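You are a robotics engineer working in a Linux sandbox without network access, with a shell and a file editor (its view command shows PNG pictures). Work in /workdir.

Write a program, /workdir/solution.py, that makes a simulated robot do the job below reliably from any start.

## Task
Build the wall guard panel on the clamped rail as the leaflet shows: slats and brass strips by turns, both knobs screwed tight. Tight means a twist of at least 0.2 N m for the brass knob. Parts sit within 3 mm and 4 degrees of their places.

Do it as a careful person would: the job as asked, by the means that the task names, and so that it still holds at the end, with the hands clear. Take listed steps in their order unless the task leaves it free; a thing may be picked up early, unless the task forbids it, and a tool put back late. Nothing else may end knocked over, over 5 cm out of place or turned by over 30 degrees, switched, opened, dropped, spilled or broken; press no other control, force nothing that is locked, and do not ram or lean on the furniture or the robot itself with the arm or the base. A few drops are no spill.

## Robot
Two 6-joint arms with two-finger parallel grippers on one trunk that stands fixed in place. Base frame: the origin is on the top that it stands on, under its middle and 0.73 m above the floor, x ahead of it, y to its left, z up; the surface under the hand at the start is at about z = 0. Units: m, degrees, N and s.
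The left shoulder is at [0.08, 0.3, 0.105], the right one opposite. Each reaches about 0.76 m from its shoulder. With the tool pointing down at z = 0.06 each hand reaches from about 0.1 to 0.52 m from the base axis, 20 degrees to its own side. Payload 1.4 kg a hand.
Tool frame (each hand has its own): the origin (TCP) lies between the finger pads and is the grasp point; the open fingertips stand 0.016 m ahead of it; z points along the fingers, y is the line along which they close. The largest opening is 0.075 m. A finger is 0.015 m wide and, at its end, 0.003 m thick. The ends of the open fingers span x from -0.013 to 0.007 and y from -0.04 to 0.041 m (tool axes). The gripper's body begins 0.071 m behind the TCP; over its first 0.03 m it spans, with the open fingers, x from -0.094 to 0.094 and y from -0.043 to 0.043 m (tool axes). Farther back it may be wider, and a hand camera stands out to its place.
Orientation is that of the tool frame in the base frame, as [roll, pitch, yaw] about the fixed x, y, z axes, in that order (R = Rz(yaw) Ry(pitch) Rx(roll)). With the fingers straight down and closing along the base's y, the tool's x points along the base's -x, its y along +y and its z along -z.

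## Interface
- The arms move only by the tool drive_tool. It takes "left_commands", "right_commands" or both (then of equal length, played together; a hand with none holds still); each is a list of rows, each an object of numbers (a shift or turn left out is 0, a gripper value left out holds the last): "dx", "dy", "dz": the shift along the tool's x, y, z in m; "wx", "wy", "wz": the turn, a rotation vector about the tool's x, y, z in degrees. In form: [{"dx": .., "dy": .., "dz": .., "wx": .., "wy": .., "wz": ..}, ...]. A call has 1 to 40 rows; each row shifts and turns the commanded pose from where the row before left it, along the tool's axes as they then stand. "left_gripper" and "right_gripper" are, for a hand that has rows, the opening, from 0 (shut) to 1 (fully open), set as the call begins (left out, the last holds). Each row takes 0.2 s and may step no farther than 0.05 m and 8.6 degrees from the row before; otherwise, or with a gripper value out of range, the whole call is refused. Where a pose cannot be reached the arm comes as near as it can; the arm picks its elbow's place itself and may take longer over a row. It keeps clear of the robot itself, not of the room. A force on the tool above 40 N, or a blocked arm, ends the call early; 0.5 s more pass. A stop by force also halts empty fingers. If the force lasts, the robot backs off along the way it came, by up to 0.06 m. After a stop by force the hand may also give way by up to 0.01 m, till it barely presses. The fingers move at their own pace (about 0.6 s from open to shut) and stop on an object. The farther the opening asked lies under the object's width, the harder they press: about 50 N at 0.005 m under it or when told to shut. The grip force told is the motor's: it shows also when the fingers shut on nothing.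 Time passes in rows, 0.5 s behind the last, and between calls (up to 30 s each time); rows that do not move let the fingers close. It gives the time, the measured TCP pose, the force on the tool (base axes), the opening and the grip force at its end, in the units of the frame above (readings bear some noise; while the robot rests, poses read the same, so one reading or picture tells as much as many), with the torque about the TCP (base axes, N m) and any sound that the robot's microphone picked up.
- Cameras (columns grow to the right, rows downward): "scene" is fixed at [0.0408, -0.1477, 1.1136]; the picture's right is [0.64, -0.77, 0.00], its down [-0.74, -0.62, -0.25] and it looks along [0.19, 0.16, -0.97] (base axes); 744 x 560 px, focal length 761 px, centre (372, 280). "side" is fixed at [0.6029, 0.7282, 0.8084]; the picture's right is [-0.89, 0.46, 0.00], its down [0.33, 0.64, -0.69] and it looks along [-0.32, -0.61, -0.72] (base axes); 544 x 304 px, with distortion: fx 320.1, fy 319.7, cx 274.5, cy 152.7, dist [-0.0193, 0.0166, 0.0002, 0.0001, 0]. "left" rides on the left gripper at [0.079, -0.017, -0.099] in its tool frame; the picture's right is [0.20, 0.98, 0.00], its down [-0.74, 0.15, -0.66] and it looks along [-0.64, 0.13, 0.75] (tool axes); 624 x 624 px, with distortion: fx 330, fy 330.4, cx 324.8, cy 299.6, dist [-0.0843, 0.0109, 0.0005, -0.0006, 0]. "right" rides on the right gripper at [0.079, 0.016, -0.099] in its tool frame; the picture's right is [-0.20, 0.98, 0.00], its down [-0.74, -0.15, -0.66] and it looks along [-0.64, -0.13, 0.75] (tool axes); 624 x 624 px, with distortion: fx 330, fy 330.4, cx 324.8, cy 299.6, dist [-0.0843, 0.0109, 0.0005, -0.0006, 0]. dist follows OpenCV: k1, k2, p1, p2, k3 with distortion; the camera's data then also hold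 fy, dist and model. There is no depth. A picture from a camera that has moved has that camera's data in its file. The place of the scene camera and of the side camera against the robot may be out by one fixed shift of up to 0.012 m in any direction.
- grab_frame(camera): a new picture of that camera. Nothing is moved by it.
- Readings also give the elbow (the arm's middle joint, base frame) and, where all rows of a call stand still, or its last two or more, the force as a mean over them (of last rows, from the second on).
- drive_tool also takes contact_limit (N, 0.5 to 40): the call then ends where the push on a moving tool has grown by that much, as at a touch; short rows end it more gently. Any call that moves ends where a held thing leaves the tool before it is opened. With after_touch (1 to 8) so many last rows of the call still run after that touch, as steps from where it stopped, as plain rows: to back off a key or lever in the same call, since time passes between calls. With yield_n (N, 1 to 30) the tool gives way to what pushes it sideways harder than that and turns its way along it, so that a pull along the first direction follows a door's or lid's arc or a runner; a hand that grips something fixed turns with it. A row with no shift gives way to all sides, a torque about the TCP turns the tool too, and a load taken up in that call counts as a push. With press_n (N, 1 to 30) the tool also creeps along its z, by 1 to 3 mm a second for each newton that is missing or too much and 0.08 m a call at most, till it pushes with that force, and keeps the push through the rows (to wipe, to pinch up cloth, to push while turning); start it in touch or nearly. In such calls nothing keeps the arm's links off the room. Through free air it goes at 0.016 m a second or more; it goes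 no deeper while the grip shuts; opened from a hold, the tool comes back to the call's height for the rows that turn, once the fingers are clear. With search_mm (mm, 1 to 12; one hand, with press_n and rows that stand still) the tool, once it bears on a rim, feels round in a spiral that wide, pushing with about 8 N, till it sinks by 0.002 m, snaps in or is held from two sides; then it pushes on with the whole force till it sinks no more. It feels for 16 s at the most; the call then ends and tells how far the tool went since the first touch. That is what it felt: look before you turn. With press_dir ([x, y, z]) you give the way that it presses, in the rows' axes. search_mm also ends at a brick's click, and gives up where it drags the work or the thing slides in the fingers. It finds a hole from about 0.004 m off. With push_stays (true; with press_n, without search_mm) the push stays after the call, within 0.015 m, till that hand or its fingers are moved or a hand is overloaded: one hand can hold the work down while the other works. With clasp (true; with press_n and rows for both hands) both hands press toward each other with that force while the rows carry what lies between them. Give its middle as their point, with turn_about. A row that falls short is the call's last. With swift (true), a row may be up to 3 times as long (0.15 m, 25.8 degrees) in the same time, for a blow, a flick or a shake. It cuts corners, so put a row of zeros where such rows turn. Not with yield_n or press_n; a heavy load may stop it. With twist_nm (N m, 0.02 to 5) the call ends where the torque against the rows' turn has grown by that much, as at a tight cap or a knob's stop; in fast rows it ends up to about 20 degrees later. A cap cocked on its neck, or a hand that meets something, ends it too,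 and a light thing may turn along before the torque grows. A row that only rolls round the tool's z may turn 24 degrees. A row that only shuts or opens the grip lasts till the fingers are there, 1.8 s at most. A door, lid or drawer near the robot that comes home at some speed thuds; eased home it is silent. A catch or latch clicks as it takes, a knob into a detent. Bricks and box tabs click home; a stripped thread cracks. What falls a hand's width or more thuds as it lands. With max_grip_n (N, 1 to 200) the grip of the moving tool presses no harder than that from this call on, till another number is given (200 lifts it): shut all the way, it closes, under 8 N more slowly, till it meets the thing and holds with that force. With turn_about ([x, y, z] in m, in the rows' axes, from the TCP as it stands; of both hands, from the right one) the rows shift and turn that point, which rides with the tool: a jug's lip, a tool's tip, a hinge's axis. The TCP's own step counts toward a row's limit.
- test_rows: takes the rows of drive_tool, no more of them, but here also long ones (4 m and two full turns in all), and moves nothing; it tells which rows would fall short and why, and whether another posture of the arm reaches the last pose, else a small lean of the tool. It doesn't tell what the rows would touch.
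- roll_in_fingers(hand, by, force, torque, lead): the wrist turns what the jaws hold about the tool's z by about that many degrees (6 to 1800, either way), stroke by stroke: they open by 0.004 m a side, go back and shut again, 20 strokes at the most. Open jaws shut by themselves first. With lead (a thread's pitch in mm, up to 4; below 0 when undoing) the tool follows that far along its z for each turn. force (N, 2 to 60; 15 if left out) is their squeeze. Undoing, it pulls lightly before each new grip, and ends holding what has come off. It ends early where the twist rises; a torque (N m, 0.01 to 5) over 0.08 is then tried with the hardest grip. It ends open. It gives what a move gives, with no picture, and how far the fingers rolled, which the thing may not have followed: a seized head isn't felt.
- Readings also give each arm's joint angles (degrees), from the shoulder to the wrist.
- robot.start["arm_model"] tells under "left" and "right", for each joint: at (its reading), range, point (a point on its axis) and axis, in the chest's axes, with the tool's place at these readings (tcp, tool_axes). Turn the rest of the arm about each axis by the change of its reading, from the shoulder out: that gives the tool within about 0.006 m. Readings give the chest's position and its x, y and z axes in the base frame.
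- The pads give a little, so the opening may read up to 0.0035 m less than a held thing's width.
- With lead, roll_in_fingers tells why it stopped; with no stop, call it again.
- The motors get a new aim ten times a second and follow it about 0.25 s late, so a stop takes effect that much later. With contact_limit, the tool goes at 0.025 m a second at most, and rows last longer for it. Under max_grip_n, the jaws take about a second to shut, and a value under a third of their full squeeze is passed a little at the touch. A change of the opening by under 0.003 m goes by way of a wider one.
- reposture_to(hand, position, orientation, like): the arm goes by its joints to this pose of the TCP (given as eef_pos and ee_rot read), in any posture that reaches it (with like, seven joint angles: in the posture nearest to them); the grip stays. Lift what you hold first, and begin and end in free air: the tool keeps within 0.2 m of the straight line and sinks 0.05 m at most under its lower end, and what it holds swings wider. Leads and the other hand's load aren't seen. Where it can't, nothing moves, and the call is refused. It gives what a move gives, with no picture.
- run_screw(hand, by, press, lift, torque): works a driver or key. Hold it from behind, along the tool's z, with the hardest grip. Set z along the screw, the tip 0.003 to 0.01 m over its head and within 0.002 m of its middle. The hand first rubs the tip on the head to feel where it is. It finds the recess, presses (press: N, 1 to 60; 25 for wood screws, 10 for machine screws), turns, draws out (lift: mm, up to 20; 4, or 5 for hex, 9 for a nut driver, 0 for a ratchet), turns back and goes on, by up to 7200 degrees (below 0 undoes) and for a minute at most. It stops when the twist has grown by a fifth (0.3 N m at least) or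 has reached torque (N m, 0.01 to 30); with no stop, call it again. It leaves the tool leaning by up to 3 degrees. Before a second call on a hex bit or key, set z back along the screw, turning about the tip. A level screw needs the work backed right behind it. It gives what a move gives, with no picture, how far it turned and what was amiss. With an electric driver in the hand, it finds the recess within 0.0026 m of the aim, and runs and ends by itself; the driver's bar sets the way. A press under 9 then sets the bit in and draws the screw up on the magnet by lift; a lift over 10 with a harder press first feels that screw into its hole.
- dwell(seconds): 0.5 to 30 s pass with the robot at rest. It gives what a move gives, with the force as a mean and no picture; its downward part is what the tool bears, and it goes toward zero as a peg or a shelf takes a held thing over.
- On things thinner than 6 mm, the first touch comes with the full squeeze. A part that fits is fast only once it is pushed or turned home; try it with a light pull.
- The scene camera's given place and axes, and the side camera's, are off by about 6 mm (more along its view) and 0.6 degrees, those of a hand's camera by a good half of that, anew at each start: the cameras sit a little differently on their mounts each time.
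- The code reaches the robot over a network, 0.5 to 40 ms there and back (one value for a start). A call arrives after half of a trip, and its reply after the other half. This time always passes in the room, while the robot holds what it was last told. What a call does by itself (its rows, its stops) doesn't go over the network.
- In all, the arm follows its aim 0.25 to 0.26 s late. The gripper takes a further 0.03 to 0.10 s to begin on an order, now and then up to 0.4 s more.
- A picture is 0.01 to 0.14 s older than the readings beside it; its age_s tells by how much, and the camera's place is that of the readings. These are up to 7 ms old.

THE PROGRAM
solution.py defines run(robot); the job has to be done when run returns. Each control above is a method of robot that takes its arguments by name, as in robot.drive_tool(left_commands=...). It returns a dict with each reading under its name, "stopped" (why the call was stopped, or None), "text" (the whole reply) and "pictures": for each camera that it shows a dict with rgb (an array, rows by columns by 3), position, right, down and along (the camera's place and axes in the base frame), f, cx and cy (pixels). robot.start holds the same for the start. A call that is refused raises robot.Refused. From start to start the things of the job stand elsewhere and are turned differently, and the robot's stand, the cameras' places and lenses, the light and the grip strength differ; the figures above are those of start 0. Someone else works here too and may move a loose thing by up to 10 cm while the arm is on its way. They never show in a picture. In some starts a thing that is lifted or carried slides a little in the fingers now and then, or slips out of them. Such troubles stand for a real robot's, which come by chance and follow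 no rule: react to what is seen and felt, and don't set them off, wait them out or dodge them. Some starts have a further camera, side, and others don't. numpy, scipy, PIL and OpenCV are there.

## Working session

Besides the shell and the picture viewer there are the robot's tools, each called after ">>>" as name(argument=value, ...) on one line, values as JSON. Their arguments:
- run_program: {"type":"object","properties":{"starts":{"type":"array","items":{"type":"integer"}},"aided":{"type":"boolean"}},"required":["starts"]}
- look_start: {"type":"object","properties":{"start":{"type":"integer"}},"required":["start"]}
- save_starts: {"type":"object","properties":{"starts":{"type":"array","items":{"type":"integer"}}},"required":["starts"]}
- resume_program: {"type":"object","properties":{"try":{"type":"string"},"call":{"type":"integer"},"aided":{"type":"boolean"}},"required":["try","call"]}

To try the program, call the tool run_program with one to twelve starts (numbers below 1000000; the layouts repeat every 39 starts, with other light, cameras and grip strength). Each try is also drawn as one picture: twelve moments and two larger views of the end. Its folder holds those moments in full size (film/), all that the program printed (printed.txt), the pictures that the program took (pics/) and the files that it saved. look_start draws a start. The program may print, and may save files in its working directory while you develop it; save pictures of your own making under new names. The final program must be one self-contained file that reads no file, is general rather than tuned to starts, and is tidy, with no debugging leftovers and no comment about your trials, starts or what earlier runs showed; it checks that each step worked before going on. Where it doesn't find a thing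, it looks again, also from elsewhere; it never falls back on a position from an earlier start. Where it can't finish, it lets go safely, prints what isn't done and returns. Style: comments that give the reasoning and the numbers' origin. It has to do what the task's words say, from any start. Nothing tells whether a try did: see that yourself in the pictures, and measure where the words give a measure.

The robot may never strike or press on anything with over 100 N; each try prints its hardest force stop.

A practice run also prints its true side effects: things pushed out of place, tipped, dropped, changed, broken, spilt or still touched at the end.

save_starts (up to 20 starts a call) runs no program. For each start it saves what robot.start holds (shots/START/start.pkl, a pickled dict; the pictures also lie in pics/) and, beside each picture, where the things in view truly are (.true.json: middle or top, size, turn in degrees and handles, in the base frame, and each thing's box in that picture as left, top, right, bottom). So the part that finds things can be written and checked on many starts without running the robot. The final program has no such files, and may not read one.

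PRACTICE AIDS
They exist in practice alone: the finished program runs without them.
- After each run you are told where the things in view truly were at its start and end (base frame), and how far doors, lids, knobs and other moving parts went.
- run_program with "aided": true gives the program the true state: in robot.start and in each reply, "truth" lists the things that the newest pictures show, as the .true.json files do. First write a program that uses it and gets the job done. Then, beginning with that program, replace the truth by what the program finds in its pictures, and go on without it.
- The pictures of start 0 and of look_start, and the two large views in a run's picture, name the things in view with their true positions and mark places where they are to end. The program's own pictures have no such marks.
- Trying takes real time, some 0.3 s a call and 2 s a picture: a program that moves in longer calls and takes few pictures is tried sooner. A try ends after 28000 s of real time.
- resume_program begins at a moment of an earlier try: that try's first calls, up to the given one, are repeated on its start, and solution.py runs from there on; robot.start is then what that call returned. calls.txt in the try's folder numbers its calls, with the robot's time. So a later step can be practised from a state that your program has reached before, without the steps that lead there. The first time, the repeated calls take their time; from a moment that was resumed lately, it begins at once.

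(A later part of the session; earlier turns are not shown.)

```bash
cd /workdir; tail -12 runs/018_start19/notes.txt | cut -c1-220; cat tmp/p1a.txt; ls runs/018_start19/snap*; pgrep -af p1.py
```

```text
 122  280s down  [-1.  -0.5 -0.1 -0.8 -1.3  6.1] l w28.1 g7 F[ 1.1 -0.4 -0.7] 62.42 0
 123  283s down  [-1.1 -0.6  0.1 -0.1 -1.   6. ] l w28.1 g8 F[ 0.4 -0.2  0.1] 38.64 0
 124  286s down  [-1.7 -1.   0.2 -0.2 -1.4 11.4] l w28.1 g8 F[ 0.3 -0.4 -0.3] 20.42 0
 125  288s down  [-1.6 -0.9  0.2 -0.2 -1.6  9.1] l w28.1 g8 F[ 1.2 -1.4 -0.2] 7.55 0
 126  290s down  [-1.4 -0.6  0.1  0.2 -1.4  8.1] l w28.1 g8 F[-0.6  0.6 -0.6] 6.43 0
 130  294s seat  l w38.0 g0 F[ 0.7 -0.5  0.5] 0.95/498 e0.00/0 [0.1 0.1 0.7 0.2 0.5 0.3] l1.9 r0.2
SNAP 130
SNAP 130
 136  316s take  top rail [-241.   16.    9.] r3.4(t35/35 u1 w32 fall0) 0.95/196 e0.00/0 [-0.2 -0.   0.1  0.5  0.1  0.2] r0.7
   ! right hand out of reach, approached as far as the arm can row 2 (row 2: the arm would meet the robot's body; short by 0.004 m and 0.0 degrees)
SETBACK the right arm was stopped: the robot keeps it off its own body
END 139 320.7 48 55 458 MB
8 [0.425, -0.015] {EARLY knob [-36.  39.  10.] l6.2(t15/15 u1 w26)} r1.3(t70/70 u14 w28) l2.0(t90/90 u60 w36) 
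    l3.9(t45/45 u63 w10 fall3) r7.2(t40/40 u62 w10 fall3) l4.0(t50/50 u70 w10 fall3) r7.3(t45/45 u62 w10) l4.5(t45/45 u62 w10) r5.9(t35/35 u51 w10 fall9) l2.6(t40/40 u47 w10 fall3) r3.9(t35/35 u20 w10 fall3) l5.1(t5/90 u72 w18 fall9) r5.5(t40/40 u40 w10 fall3) 
    r3.6(t35/35 u51 w32) r3.3(t30/30 u1 w26) l3.4(t35/35 u1 w26) t30
38 [0.425, -0.015] {EARLY knob [ 40. 104.  10.] l6.1(t5/5 u1 w26)} r1.0(t60/60 u2 w36) {stiler1.9(t65/65 u3 w28)} l1.0(t60/60 u2 w36) 
    l3.1(t50/50 u79 w10 fall3) r7.2(t40/40 u62 w10 fall3) l4.0(t50/50 u70 w10 fall3) r7.3(t45/45 u62 w10) l4.5(t45/45 u62 w10) r6.0(t35/35 u49 w10 fall13) l3.2(t45/45 u41 w10 fall6) r3.9(t35/35 u20 w10 fall3) l3.2(t40/40 u42 w10) r3.1(t35/35 u0 w10 fall6) 
    r3.7(t40/40 u11 w32) r3.3(t30/30 u1 w26) l3.7(t30/30 u1 w26) t26
0 [0.375, 0.035] l1.1(t70/70 u3 w36) r1.6(t85/85 u45 w36) 
    l2.8(t40/40 u65 w10 fall3) r5.2(t10/90 u1 w12 fall18) l3.1(t30/30 u55 w10) r6.5(t35/35 u55 w10) l3.1(t30/30 u55 w10) r5.7(t30/30 u45 w10 fall9) l2.7(t30/30 u48 w10 fall3) r3.6(t30/30 u15 w10) l2.6(t30/30 u17 w10) l3.5(t30/30 u9 w10) 
    r2.8(t35/35 u1 w32) r3.1(t35/35 u1 w26) l3.1(t30/30 u1 w26) t19
1 [0.425, -0.015] l1.1(t70/70 u1 w28) {stilel1.9(t60/60 u4 w28)} l1.0(t60/60 u2 w36) 
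    l4.0(t50/50 u70 w10 fall3) r5.8(t45/45 u64 w10 fall3) l4.5(t45/45 u62 w10) r4.8(t10/90 u13 w12 fall9) l4.5(t45/45 u62 w10) r5.9(t35/35 u51 w10 fall9) l2.6(t40/40 u47 w10 fall3) r3.9(t35/35 u20 w10 fall3) r3.1(t40/40 u34 w10) r3.9(t35/35 u3 w10) 
    r3.7(t40/40 u11 w32) l3.0(t35/35 u1 w26) r3.2(t30/30 u1 w26) t16
2 [0.425, -0.015] l1.0(t60/60 u2 w36) l2.9(t85/85 u60 w36) 
    l4.0(t50/50 u70 w10 fall3) r5.8(t45/45 u64 w10 fall3) l4.5(t45/45 u62 w10) r7.2(t40/40 u62 w10 fall3) l4.5(t45/45 u62 w10) r5.9(t35/35 u51 w10 fall9) l2.6(t40/40 u47 w10 fall3) r3.9(t35/35 u20 w10 fall3) l2.9(t40/40 u18 w10) r4.3(t40/40 u10 w10 fall3) 
    r3.7(t40/40 u11 w32) l3.0(t35/35 u1 w26) r3.3(t30/30 u1 w26) t18
5 [0.425, -0.015] r1.2(t75/75 u14 w36) l1.4(t80/80 u13 w36) 
    l4.0(t50/50 u70 w10 fall3) r7.2(t40/40 u62 w10 fall3) l4.5(t45/45 u62 w10) r6.5(t0/90 u60 w12 fall9) l4.5(t45/45 u62 w10) r6.0(t35/35 u49 w10 fall13) l2.6(t40/40 u47 w10 fall3) r3.9(t35/35 u20 w10 fall3) r2.9(t40/40 u18 w10) r3.1(t35/35 u0 w10 fall6) 
    r3.7(t40/40 u61 w32) r3.3(t30/30 u1 w26) l3.4(t35/35 u1 w26) t19
9 [0.375, 0.035] l1.0(t60/60 u2 w36) {stilel2.0(t25/25 u11 w36)} r1.0(t60/60 u2 w36) 
    l3.1(t30/30 u55 w10) r6.5(t35/35 u55 w10) l3.1(t45/45 u81 w10 fall3) r6.5(t35/35 u55 w10) l3.1(t30/30 u55 w10) r5.7(t30/30 u45 w10 fall9) l2.7(t30/30 u48 w10 fall3) r3.9(t30/30 u15 w10) l2.6(t30/30 u17 w10) r4.7(t30/30 u39 w10) 
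    l2.7(t35/35 u1 w32) l3.1(t30/30 u1 w26) r3.2(t30/30 u1 w26) t22
10 [0.375, 0.035] r1.6(t85/85 u44 w36) {stilel1.9(t40/40 u9 w28)} r1.0(t60/60 u2 w36) 
    l2.8(t40/40 u65 w10 fall3) r6.5(t35/35 u55 w10) l3.1(t30/30 u55 w10) r6.5(t35/35 u55 w10) l3.1(t30/30 u55 w10) r5.3(t30/30 u57 w10 fall3) l3.0(t30/30 u41 w10) r4.3(t30/30 u27 w10) l2.6(t30/30 u17 w10) r5.9(t35/35 u45 w10) 
    l2.7(t35/35 u1 w32) l3.1(t30/30 u1 w26) r3.2(t30/30 u1 w26) t28
11 [0.375, 0.035] r1.2(t65/65 u5 w28) {stiler1.9(t45/45 u8 w28)} r1.0(t60/60 u2 w36) 
    l3.1(t30/30 u55 w10) r6.5(t35/35 u55 w10) l3.1(t30/30 u55 w10) r6.5(t35/35 u55 w10) l3.1(t30/30 u55 w10) r5.7(t30/30 u45 w10 fall9) l3.0(t30/30 u41 w10) r3.6(t30/30 u15 w10) l5.2(t0/90 u64 w18 fall9) r3.4(t30/30 u3 w10) 
    l2.7(t35/35 u1 w32) l3.1(t30/30 u1 w26) r3.2(t30/30 u1 w26) t21
12 [0.425, -0.015] l1.1(t70/70 u1 w28) {stilel1.9(t40/40 u3 w28)} l1.0(t60/60 u2 w36) 
    l4.0(t50/50 u70 w10 fall3) r7.2(t40/40 u62 w10 fall3) l4.5(t45/45 u62 w10) r7.3(t45/45 u62 w10) l4.5(t45/45 u62 w10) r6.0(t35/35 u49 w10 fall13) l2.6(t40/40 u47 w10 fall3) r3.9(t35/35 u20 w10 fall3) r2.9(t40/40 u18 w10) r5.0(t35/35 u33 w10) 
    r3.7(t40/40 u11 w32) r3.1(t30/30 u1 w26) l3.4(t35/35 u1 w26) t21
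13 [0.425, -0.015] r1.2(t75/75 u14 w36) r1.2(t50/50 u12 w36) 
    l4.0(t50/50 u70 w10 fall3) r5.8(t45/45 u64 w10 fall3) l4.5(t45/45 u62 w10) r7.2(t40/40 u62 w10 fall3) l4.5(t45/45 u62 w10) r6.0(t35/35 u49 w10 fall13) l2.6(t40/40 u47 w10 fall3) r3.9(t35/35 u20 w10 fall3) l3.4(t40/40 u58 w10) r4.3(t40/40 u10 w10 fall3) 
    r3.7(t40/40 u11 w32) r3.1(t30/30 u1 w26) l3.4(t35/35 u1 w26) t16
14 [0.325, 0.035] r1.0(t60/60 u2 w36) r1.0(t65/65 u5 w28) 
    l2.7(t25/25 u48 w10 fall3) r5.2(t30/30 u53 w10 fall3) l2.7(t25/25 u48 w10 fall3) r5.2(t30/30 u53 w10 fall3) l2.7(t25/25 u48 w10 fall3) r5.2(t30/30 u53 w10 fall3) l2.5(t25/25 u32 w10 fall3) r3.5(t30/30 u15 w10) l2.4(t25/25 u1 w10) r3.2(t25/25 u2 w10) 
    l3.8(t30/30 u29 w32) r3.1(t30/30 u1 w26) l3.2(t30/30 u1 w26) t27
15 [0.425, -0.015] l1.0(t60/60 u2 w36) r1.0(t60/60 u2 w36) 
    l4.0(t50/50 u70 w10 fall3) r5.4(t5/90 u0 w12 fall24) l4.5(t45/45 u62 w10) r7.3(t45/45 u62 w10) l4.5(t45/45 u62 w10) r5.9(t35/35 u51 w10 fall9) l2.6(t40/40 u47 w10 fall3) r3.9(t35/35 u20 w10 fall3) l2.9(t40/40 u18 w10) r3.1(t35/35 u0 w10 fall6) 
    r3.4(t35/35 u41 w32) r3.3(t30/30 u1 w26) l3.4(t35/35 u1 w26) t22
16 [0.425, -0.015] l1.2(t75/75 u12 w28) {stilel1.9(t60/60 u2 w28)} r1.0(t60/60 u2 w36) 
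    l3.1(t50/50 u65 w10 fall3) r7.3(t45/45 u62 w10) l4.3(t0/90 u8 w18 fall9) r7.3(t45/45 u62 w10) l5.1(t45/45 u62 w10) r5.9(t35/35 u51 w10 fall9) l2.6(t40/40 u47 w10 fall3) r3.9(t35/35 u20 w10 fall3) l3.2(t40/40 u42 w10) r4.8(t40/40 u16 w10 fall3) 
    r3.7(t40/40 u11 w32) r3.3(t30/30 u1 w26) l3.4(t40/40 u1 w26) t25
18 [0.375, 0.035] r1.6(t85/85 u45 w36) r2.2(t55/55 u35 w36) 
    l3.1(t30/30 u55 w10) r6.0(t40/40 u62 w10 fall3) l3.1(t30/30 u55 w10) r6.5(t35/35 u55 w10) l3.1(t30/30 u55 w10) r5.7(t30/30 u45 w10 fall9) l2.7(t30/30 u48 w10 fall3) r3.6(t30/30 u15 w10) l4.4(t0/90 u16 w18 fall9) r6.9(t35/35 u51 w10) 
    l2.7(t35/35 u1 w32) l3.1(t30/30 u1 w26) r3.9(t40/40 u1 w26) t26
19 [0.325, -0.065] r1.0(t65/65 u3 w36) l1.2(t65/65 u13 w28) 
    l3.5(t40/40 u62 w10) r4.8(t25/25 u48 w10 fall3) l3.6(t40/40 u62 w10) r4.8(t25/25 u48 w10 fall3) l3.6(t40/40 u62 w10) r4.4(t20/20 u23 w10 fall3) l2.6(t25/25 u40 w10) l3.9(t30/30 u15 w10) l3.0(t30/30 u50 w10) r3.5(t30/30 u9 w10) 
    r3.0(t30/30 u10 w32) l2.9(t30/30 u1 w26) r2.9(t30/30 u1 w26) t29
20 [0.375, -0.165] r1.0(t60/60 u2 w36) r1.0(t60/60 u4 w36) 
    r3.4(t30/30 u55 w10) r5.3(t15/15 u25 w10 fall6) r3.6(t40/40 u62 w10) r5.5(t15/15 u25 w10 fall6) r4.4(t15/15 u80 w10) r5.5(t30/30 u53 w10 fall3) l2.8(t40/40 u47 w10 fall3) r5.5(t30/30 u39 w10) l2.3(t50/50 u25 w10 fall3) r5.2(t40/40 u4 w10 fall3) 
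    r3.9(t40/40 u39 w32) r3.2(t30/30 u1 w26) r3.5(t35/35 u1 w26) t24
22 [0.375, -0.015] r1.0(t60/60 u2 w36) r1.0(t70/70 u1 w36) 
    l2.9(t40/40 u65 w10 fall3) r5.4(t30/30 u53 w10 fall3) l3.4(t40/40 u62 w10) r5.4(t30/30 u53 w10 fall3) l3.6(t40/40 u62 w10) r5.4(t30/30 u57 w10 fall3) l2.6(t40/40 u47 w10 fall3) r3.5(t30/30 u15 w10) l4.9(t0/90 u40 w18 fall9) r3.3(t30/30 u3 w10) 
    r2.7(t35/35 u1 w32) r3.1(t30/30 u1 w26) l3.4(t35/35 u1 w26) t19
23 [0.375, 0.035] {EARLY brass strip [  41. -178.    6.] r5.5(t0/0 u12 w10)} r1.0(t65/65 u2 w36) l1.2(t50/50 u12 w36) 
    l2.8(t40/40 u65 w10 fall3) l5.8(t30/30 u57 w10) l3.1(t30/30 u55 w10) r6.5(t35/35 u55 w10) l3.1(t30/30 u55 w10) r5.3(t30/30 u57 w10 fall3) l2.7(t30/30 u48 w10 fall3) r3.6(t30/30 u15 w10) l2.6(t30/30 u17 w10) r7.5(t35/35 u52 w10 fall3) 
    l2.7(t35/35 u1 w32) l3.1(t30/30 u1 w26) r6.1(t25/25 u1 w26) t24
24 [0.325, 0.035] {EARLY slat [ -1. 168.   5.] l6.6(t0/0 u40 w18)} l1.0(t65/65 u5 w36) r2.3(t65/65 u2 w36) 
    l2.7(t25/25 u48 w10 fall3) r5.2(t30/30 u53 w10 fall3) l2.7(t25/25 u48 w10 fall3) r5.2(t30/30 u53 w10 fall3) l3.1(t30/30 u55 w10) r5.2(t30/30 u53 w10 fall3) l2.5(t25/25 u32 w10 fall3) r3.5(t30/30 u15 w10) l4.2(t0/90 u0 w18 fall9) r3.2(t25/25 u2 w10) 
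    l2.5(t30/30 u1 w32) r3.1(t30/30 u1 w26) l3.4(t35/35 u1 w26) t25
26 [0.375, 0.035] l1.0(t60/60 u2 w36) l1.1(t65/65 u5 w36) 
    l2.8(t40/40 u65 w10 fall3) r5.7(t40/40 u63 w10 fall3) l3.1(t30/30 u55 w10) r6.5(t35/35 u55 w10) l3.2(t30/30 u55 w10) r5.7(t30/30 u45 w10 fall9) l2.6(t40/40 u47 w10 fall3) r3.9(t30/30 u15 w10) l3.1(t35/35 u50 w10) r3.8(t30/30 u15 w10) 
    l2.7(t35/35 u1 w32) l2.8(t30/30 u1 w26) r3.2(t30/30 u1 w26) t19
28 [0.425, -0.115] r1.0(t60/60 u4 w36) {stilel2.3(t70/70 u14 w28)} r1.0(t60/60 u2 w36) 
    r3.6(t40/40 u62 w10) r6.1(t35/35 u58 w10 fall3) r4.7(t45/45 u62 w10) r6.1(t35/35 u58 w10 fall3) l6.3(t45/45 u41 w10 fall40) r6.7(t35/35 u57 w10) l3.1(t45/45 u42 w10 fall6) r4.6(t50/50 u32 w10 fall6) l3.4(t50/50 u26 w10 fall3) r4.7(t35/35 u3 w10) 
    r3.8(t40/40 u19 w32) r3.4(t35/35 u1 w26) {knobr7.4(t20/20 u1 w26)} l3.9(t40/40 u1 w26) t21
29 [0.425, -0.015] {stilel1.9(t15/15 u12 w28)} l1.0(t60/60 u2 w36) {stiler1.9(t55/55 u2 w28)} r1.0(t60/60 u2 w36) 
    l4.0(t50/50 u70 w10 fall3) r7.3(t45/45 u62 w10) l4.5(t45/45 u62 w10) r7.3(t45/45 u62 w10) l4.5(t45/45 u62 w10) r6.0(t35/35 u49 w10 fall13) l2.6(t40/40 u47 w10 fall3) r3.9(t35/35 u20 w10 fall3) l3.0(t40/40 u26 w10) r6.5(t40/40 u64 w10 fall3) 
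    r3.4(t35/35 u41 w32) r3.3(t30/30 u1 w26) l4.6(t45/45 u1 w26) t30
30 [0.375, 0.035] l1.0(t70/70 u1 w36) r1.6(t85/85 u44 w36) 
    l3.1(t30/30 u55 w10) r6.5(t35/35 u55 w10) l3.1(t30/30 u55 w10) r6.5(t35/35 u55 w10) l3.1(t30/30 u55 w10) r5.4(t30/30 u55 w10 fall6) l3.0(t30/30 u42 w10) r3.6(t30/30 u15 w10) l2.8(t30/30 u34 w10) r3.4(t30/30 u3 w10) 
    l2.7(t35/35 u1 w32) l3.1(t30/30 u1 w26) r3.4(t35/35 u1 w26) t21
34 [0.425, -0.015] l1.6(t75/75 u29 w28) l1.8(t80/80 u43 w28) 
    l4.0(t50/50 u70 w10 fall3) r7.2(t40/40 u62 w10 fall3) l4.5(t45/45 u62 w10) r7.3(t45/45 u62 w10) l4.5(t45/45 u62 w10) r5.9(t35/35 u51 w10 fall9) l2.6(t40/40 u47 w10 fall3) r3.9(t35/35 u20 w10 fall3) r3.5(t50/50 u34 w10 fall3) r5.0(t40/40 u28 w10 fall3) 
    r3.7(t40/40 u11 w32) r3.3(t30/30 u1 w26) l4.6(t45/45 u1 w26) t19
35 [0.425, -0.015] l1.0(t60/60 u2 w36) {stilel1.9(t40/40 u9 w28)} r1.0(t60/60 u2 w36) 
    l4.0(t50/50 u70 w10 fall3) r5.8(t45/45 u64 w10 fall3) l4.5(t45/45 u62 w10) r7.2(t40/40 u62 w10 fall3) l4.5(t45/45 u62 w10) r5.9(t35/35 u51 w10 fall9) l2.6(t40/40 u47 w10 fall3) r3.9(t35/35 u20 w10 fall3) l2.2(t40/40 u15 w10 fall3) r4.6(t40/40 u16 w10 fall3) 
    r3.4(t35/35 u41 w32) r3.3(t30/30 u1 w26) l3.4(t35/35 u1 w26) t18
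36 [0.375, 0.035] l1.0(t60/60 u2 w36) l1.0(t60/60 u6 w28) 
    l3.1(t30/30 u55 w10) r6.5(t35/35 u55 w10) l3.1(t30/30 u55 w10) r6.5(t35/35 u55 w10) l3.1(t30/30 u55 w10) r5.7(t30/30 u45 w10 fall9) l2.7(t30/30 u48 w10 fall3) r3.6(t30/30 u15 w10) l2.6(t30/30 u17 w10) r4.9(t30/30 u21 w10) 
    l2.7(t35/35 u1 w32) l3.1(t30/30 u1 w26) r3.2(t30/30 u1 w26) t24
37 [0.425, -0.015] r1.0(t60/60 u2 w36) {stiler1.9(t5/5 u12 w36)} l1.0(t60/60 u2 w36) 
    l4.0(t50/50 u70 w10 fall3) r7.3(t0/90 u36 w12 fall24) l4.5(t45/45 u62 w10) r7.3(t45/45 u62 w10) l4.5(t45/45 u62 w10) r5.9(t35/35 u51 w10 fall9) l2.6(t40/40 u47 w10 fall3) r3.9(t35/35 u20 w10 fall3) l4.6(t10/90 u17 w18 fall9) r6.0(t20/20 u25 w10) 
    r3.7(t40/40 u11 w32) l3.0(t35/35 u1 w26) r3.3(t30/30 u1 w26) t26
3 [0.425, -0.015] {EARLY knob [ 48. -27.  10.] r5.6(t15/15 u1 w26)} l1.1(t26/80 u1 w36) l1.2(t75/75 u12 w28) 
    l4.0(t50/50 u70 w10 fall3) r5.8(t45/45 u64 w10 fall3) l4.5(t45/45 u62 w10) r6.2(t20/90 u25 w12 fall9) l4.5(t45/45 u62 w10) r6.0(t35/35 u49 w10 fall13) l2.6(t40/40 u47 w10 fall3) r3.9(t35/35 u20 w10 fall3) l3.0(t40/40 u26 w10) {brass stripr6.5(t0/0 u0 w10)} r3.9(t35/35 u3 w10) 
    r3.7(t40/40 u11 w32) r3.1(t30/30 u1 w26) l3.4(t35/35 u1 w26) t42
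4 [0.425, -0.015] l1.4(t12/75 u14 w28) {stiler2.4(t20/20 u4 w28)} l1.0(t60/60 u2 w36) 
    r3.9(t45/45 u70 w10 fall3) r7.3(t45/45 u62 w10) l4.5(t45/45 u62 w10) r7.3(t45/45 u62 w10) l4.5(t45/45 u62 w10) r6.0(t35/35 u49 w10 fall13) l2.6(t40/40 u47 w10 fall3) r3.9(t35/35 u20 w10 fall3) l2.9(t40/40 u18 w10) r3.9(t35/35 u3 w10) 
    r3.7(t40/40 u11 w32) r3.3(t30/30 u1 w26) l3.4(t35/35 u1 w26) t19
runs/018_start19/snap130.pkl
runs/018_start19/snap52.pkl
runs/018_start19/snap93.pkl
```

```bash
cd /workdir; ls; ls src dev tmp | head -150; wc src/*; ps aux | grep python | head
```

```text
build.py
dev
pics
runs
shots
solution.py
src
start0
tmp
dev:
__pycache__
e1.py
e2.py
exp.py
fx.json
geo.py
kin.py
lab.py
m1.py
m2.py
m3.py
m4.py
m5.py
note.py
rec.py
sfm.py
sol.py
t1.py
vis0.py
x1.py
x2.py
x3.py
y1.py

src:
10_base.py
20_shapes.py
30_vision.py
35_search.py
40_arm.py
50_space.py
55_plan.py
60_bench.py
65_choose.py
70_job.py

tmp:
D19.pkl
a.png
b.png
c.png
c1.py
c2.py
c3.py
c4.py
cal17.pkl
cal19.pkl
cal20.pkl
cal21.pkl
cal24.pkl
cal25.pkl
cal3.pkl
cal33.pkl
cal36.pkl
cal38.pkl
cal4.pkl
cal7.pkl
d1.py
d2.py
d3.py
d4.py
d5.py
d6.py
f1.py
f2.py
f3.py
f4.py
f5.py
f6.py
f7.py
fr.py
fx.py
list.py
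list2.py
mask.png
o0.png
o1
o1.png
o1.txt
o2.png
o2.txt
o3.png
ortho.py
p1.py
p1a.txt
p1b.txt
p2.py
p3.py
p4.py
p5.py
p6.py
p7.py
p8.py
parts17.pkl
parts19.pkl
parts20.pkl
parts21.pkl
parts24.pkl
parts25.pkl
parts3.pkl
parts33.pkl
parts36.pkl
parts38.pkl
parts4.pkl
parts7.pkl
pose17.pkl
pose19.pkl
pose20.pkl
pose21.pkl
pose24.pkl
pose25.pkl
pose3.pkl
pose33.pkl
pose36.pkl
pose38.pkl
pose4.pkl
pose7.pkl
q1.py
q2.py
q3.py
q4.py
q5.py
r1.py
r2.py
s1.py
short.py
src_1230
sv.py
t1.py
w1.py
w2.py
   102    485   3560 src/10_base.py
   174   1202   8839 src/20_shapes.py
   286   2057  16363 src/30_vision.py
   188   1304  10160 src/35_search.py
   263   1870  14291 src/40_arm.py
   110    763   5780 src/50_space.py
   294   2198  16869 src/55_plan.py
   220   1327  11362 src/60_bench.py
    67    462   4004 src/65_choose.py
   244   1480  12613 src/70_job.py
  1948  13148 103841 total
agent     5477  0.0  0.0   4320  2640 ?        S    13:05   0:00 grep python
```

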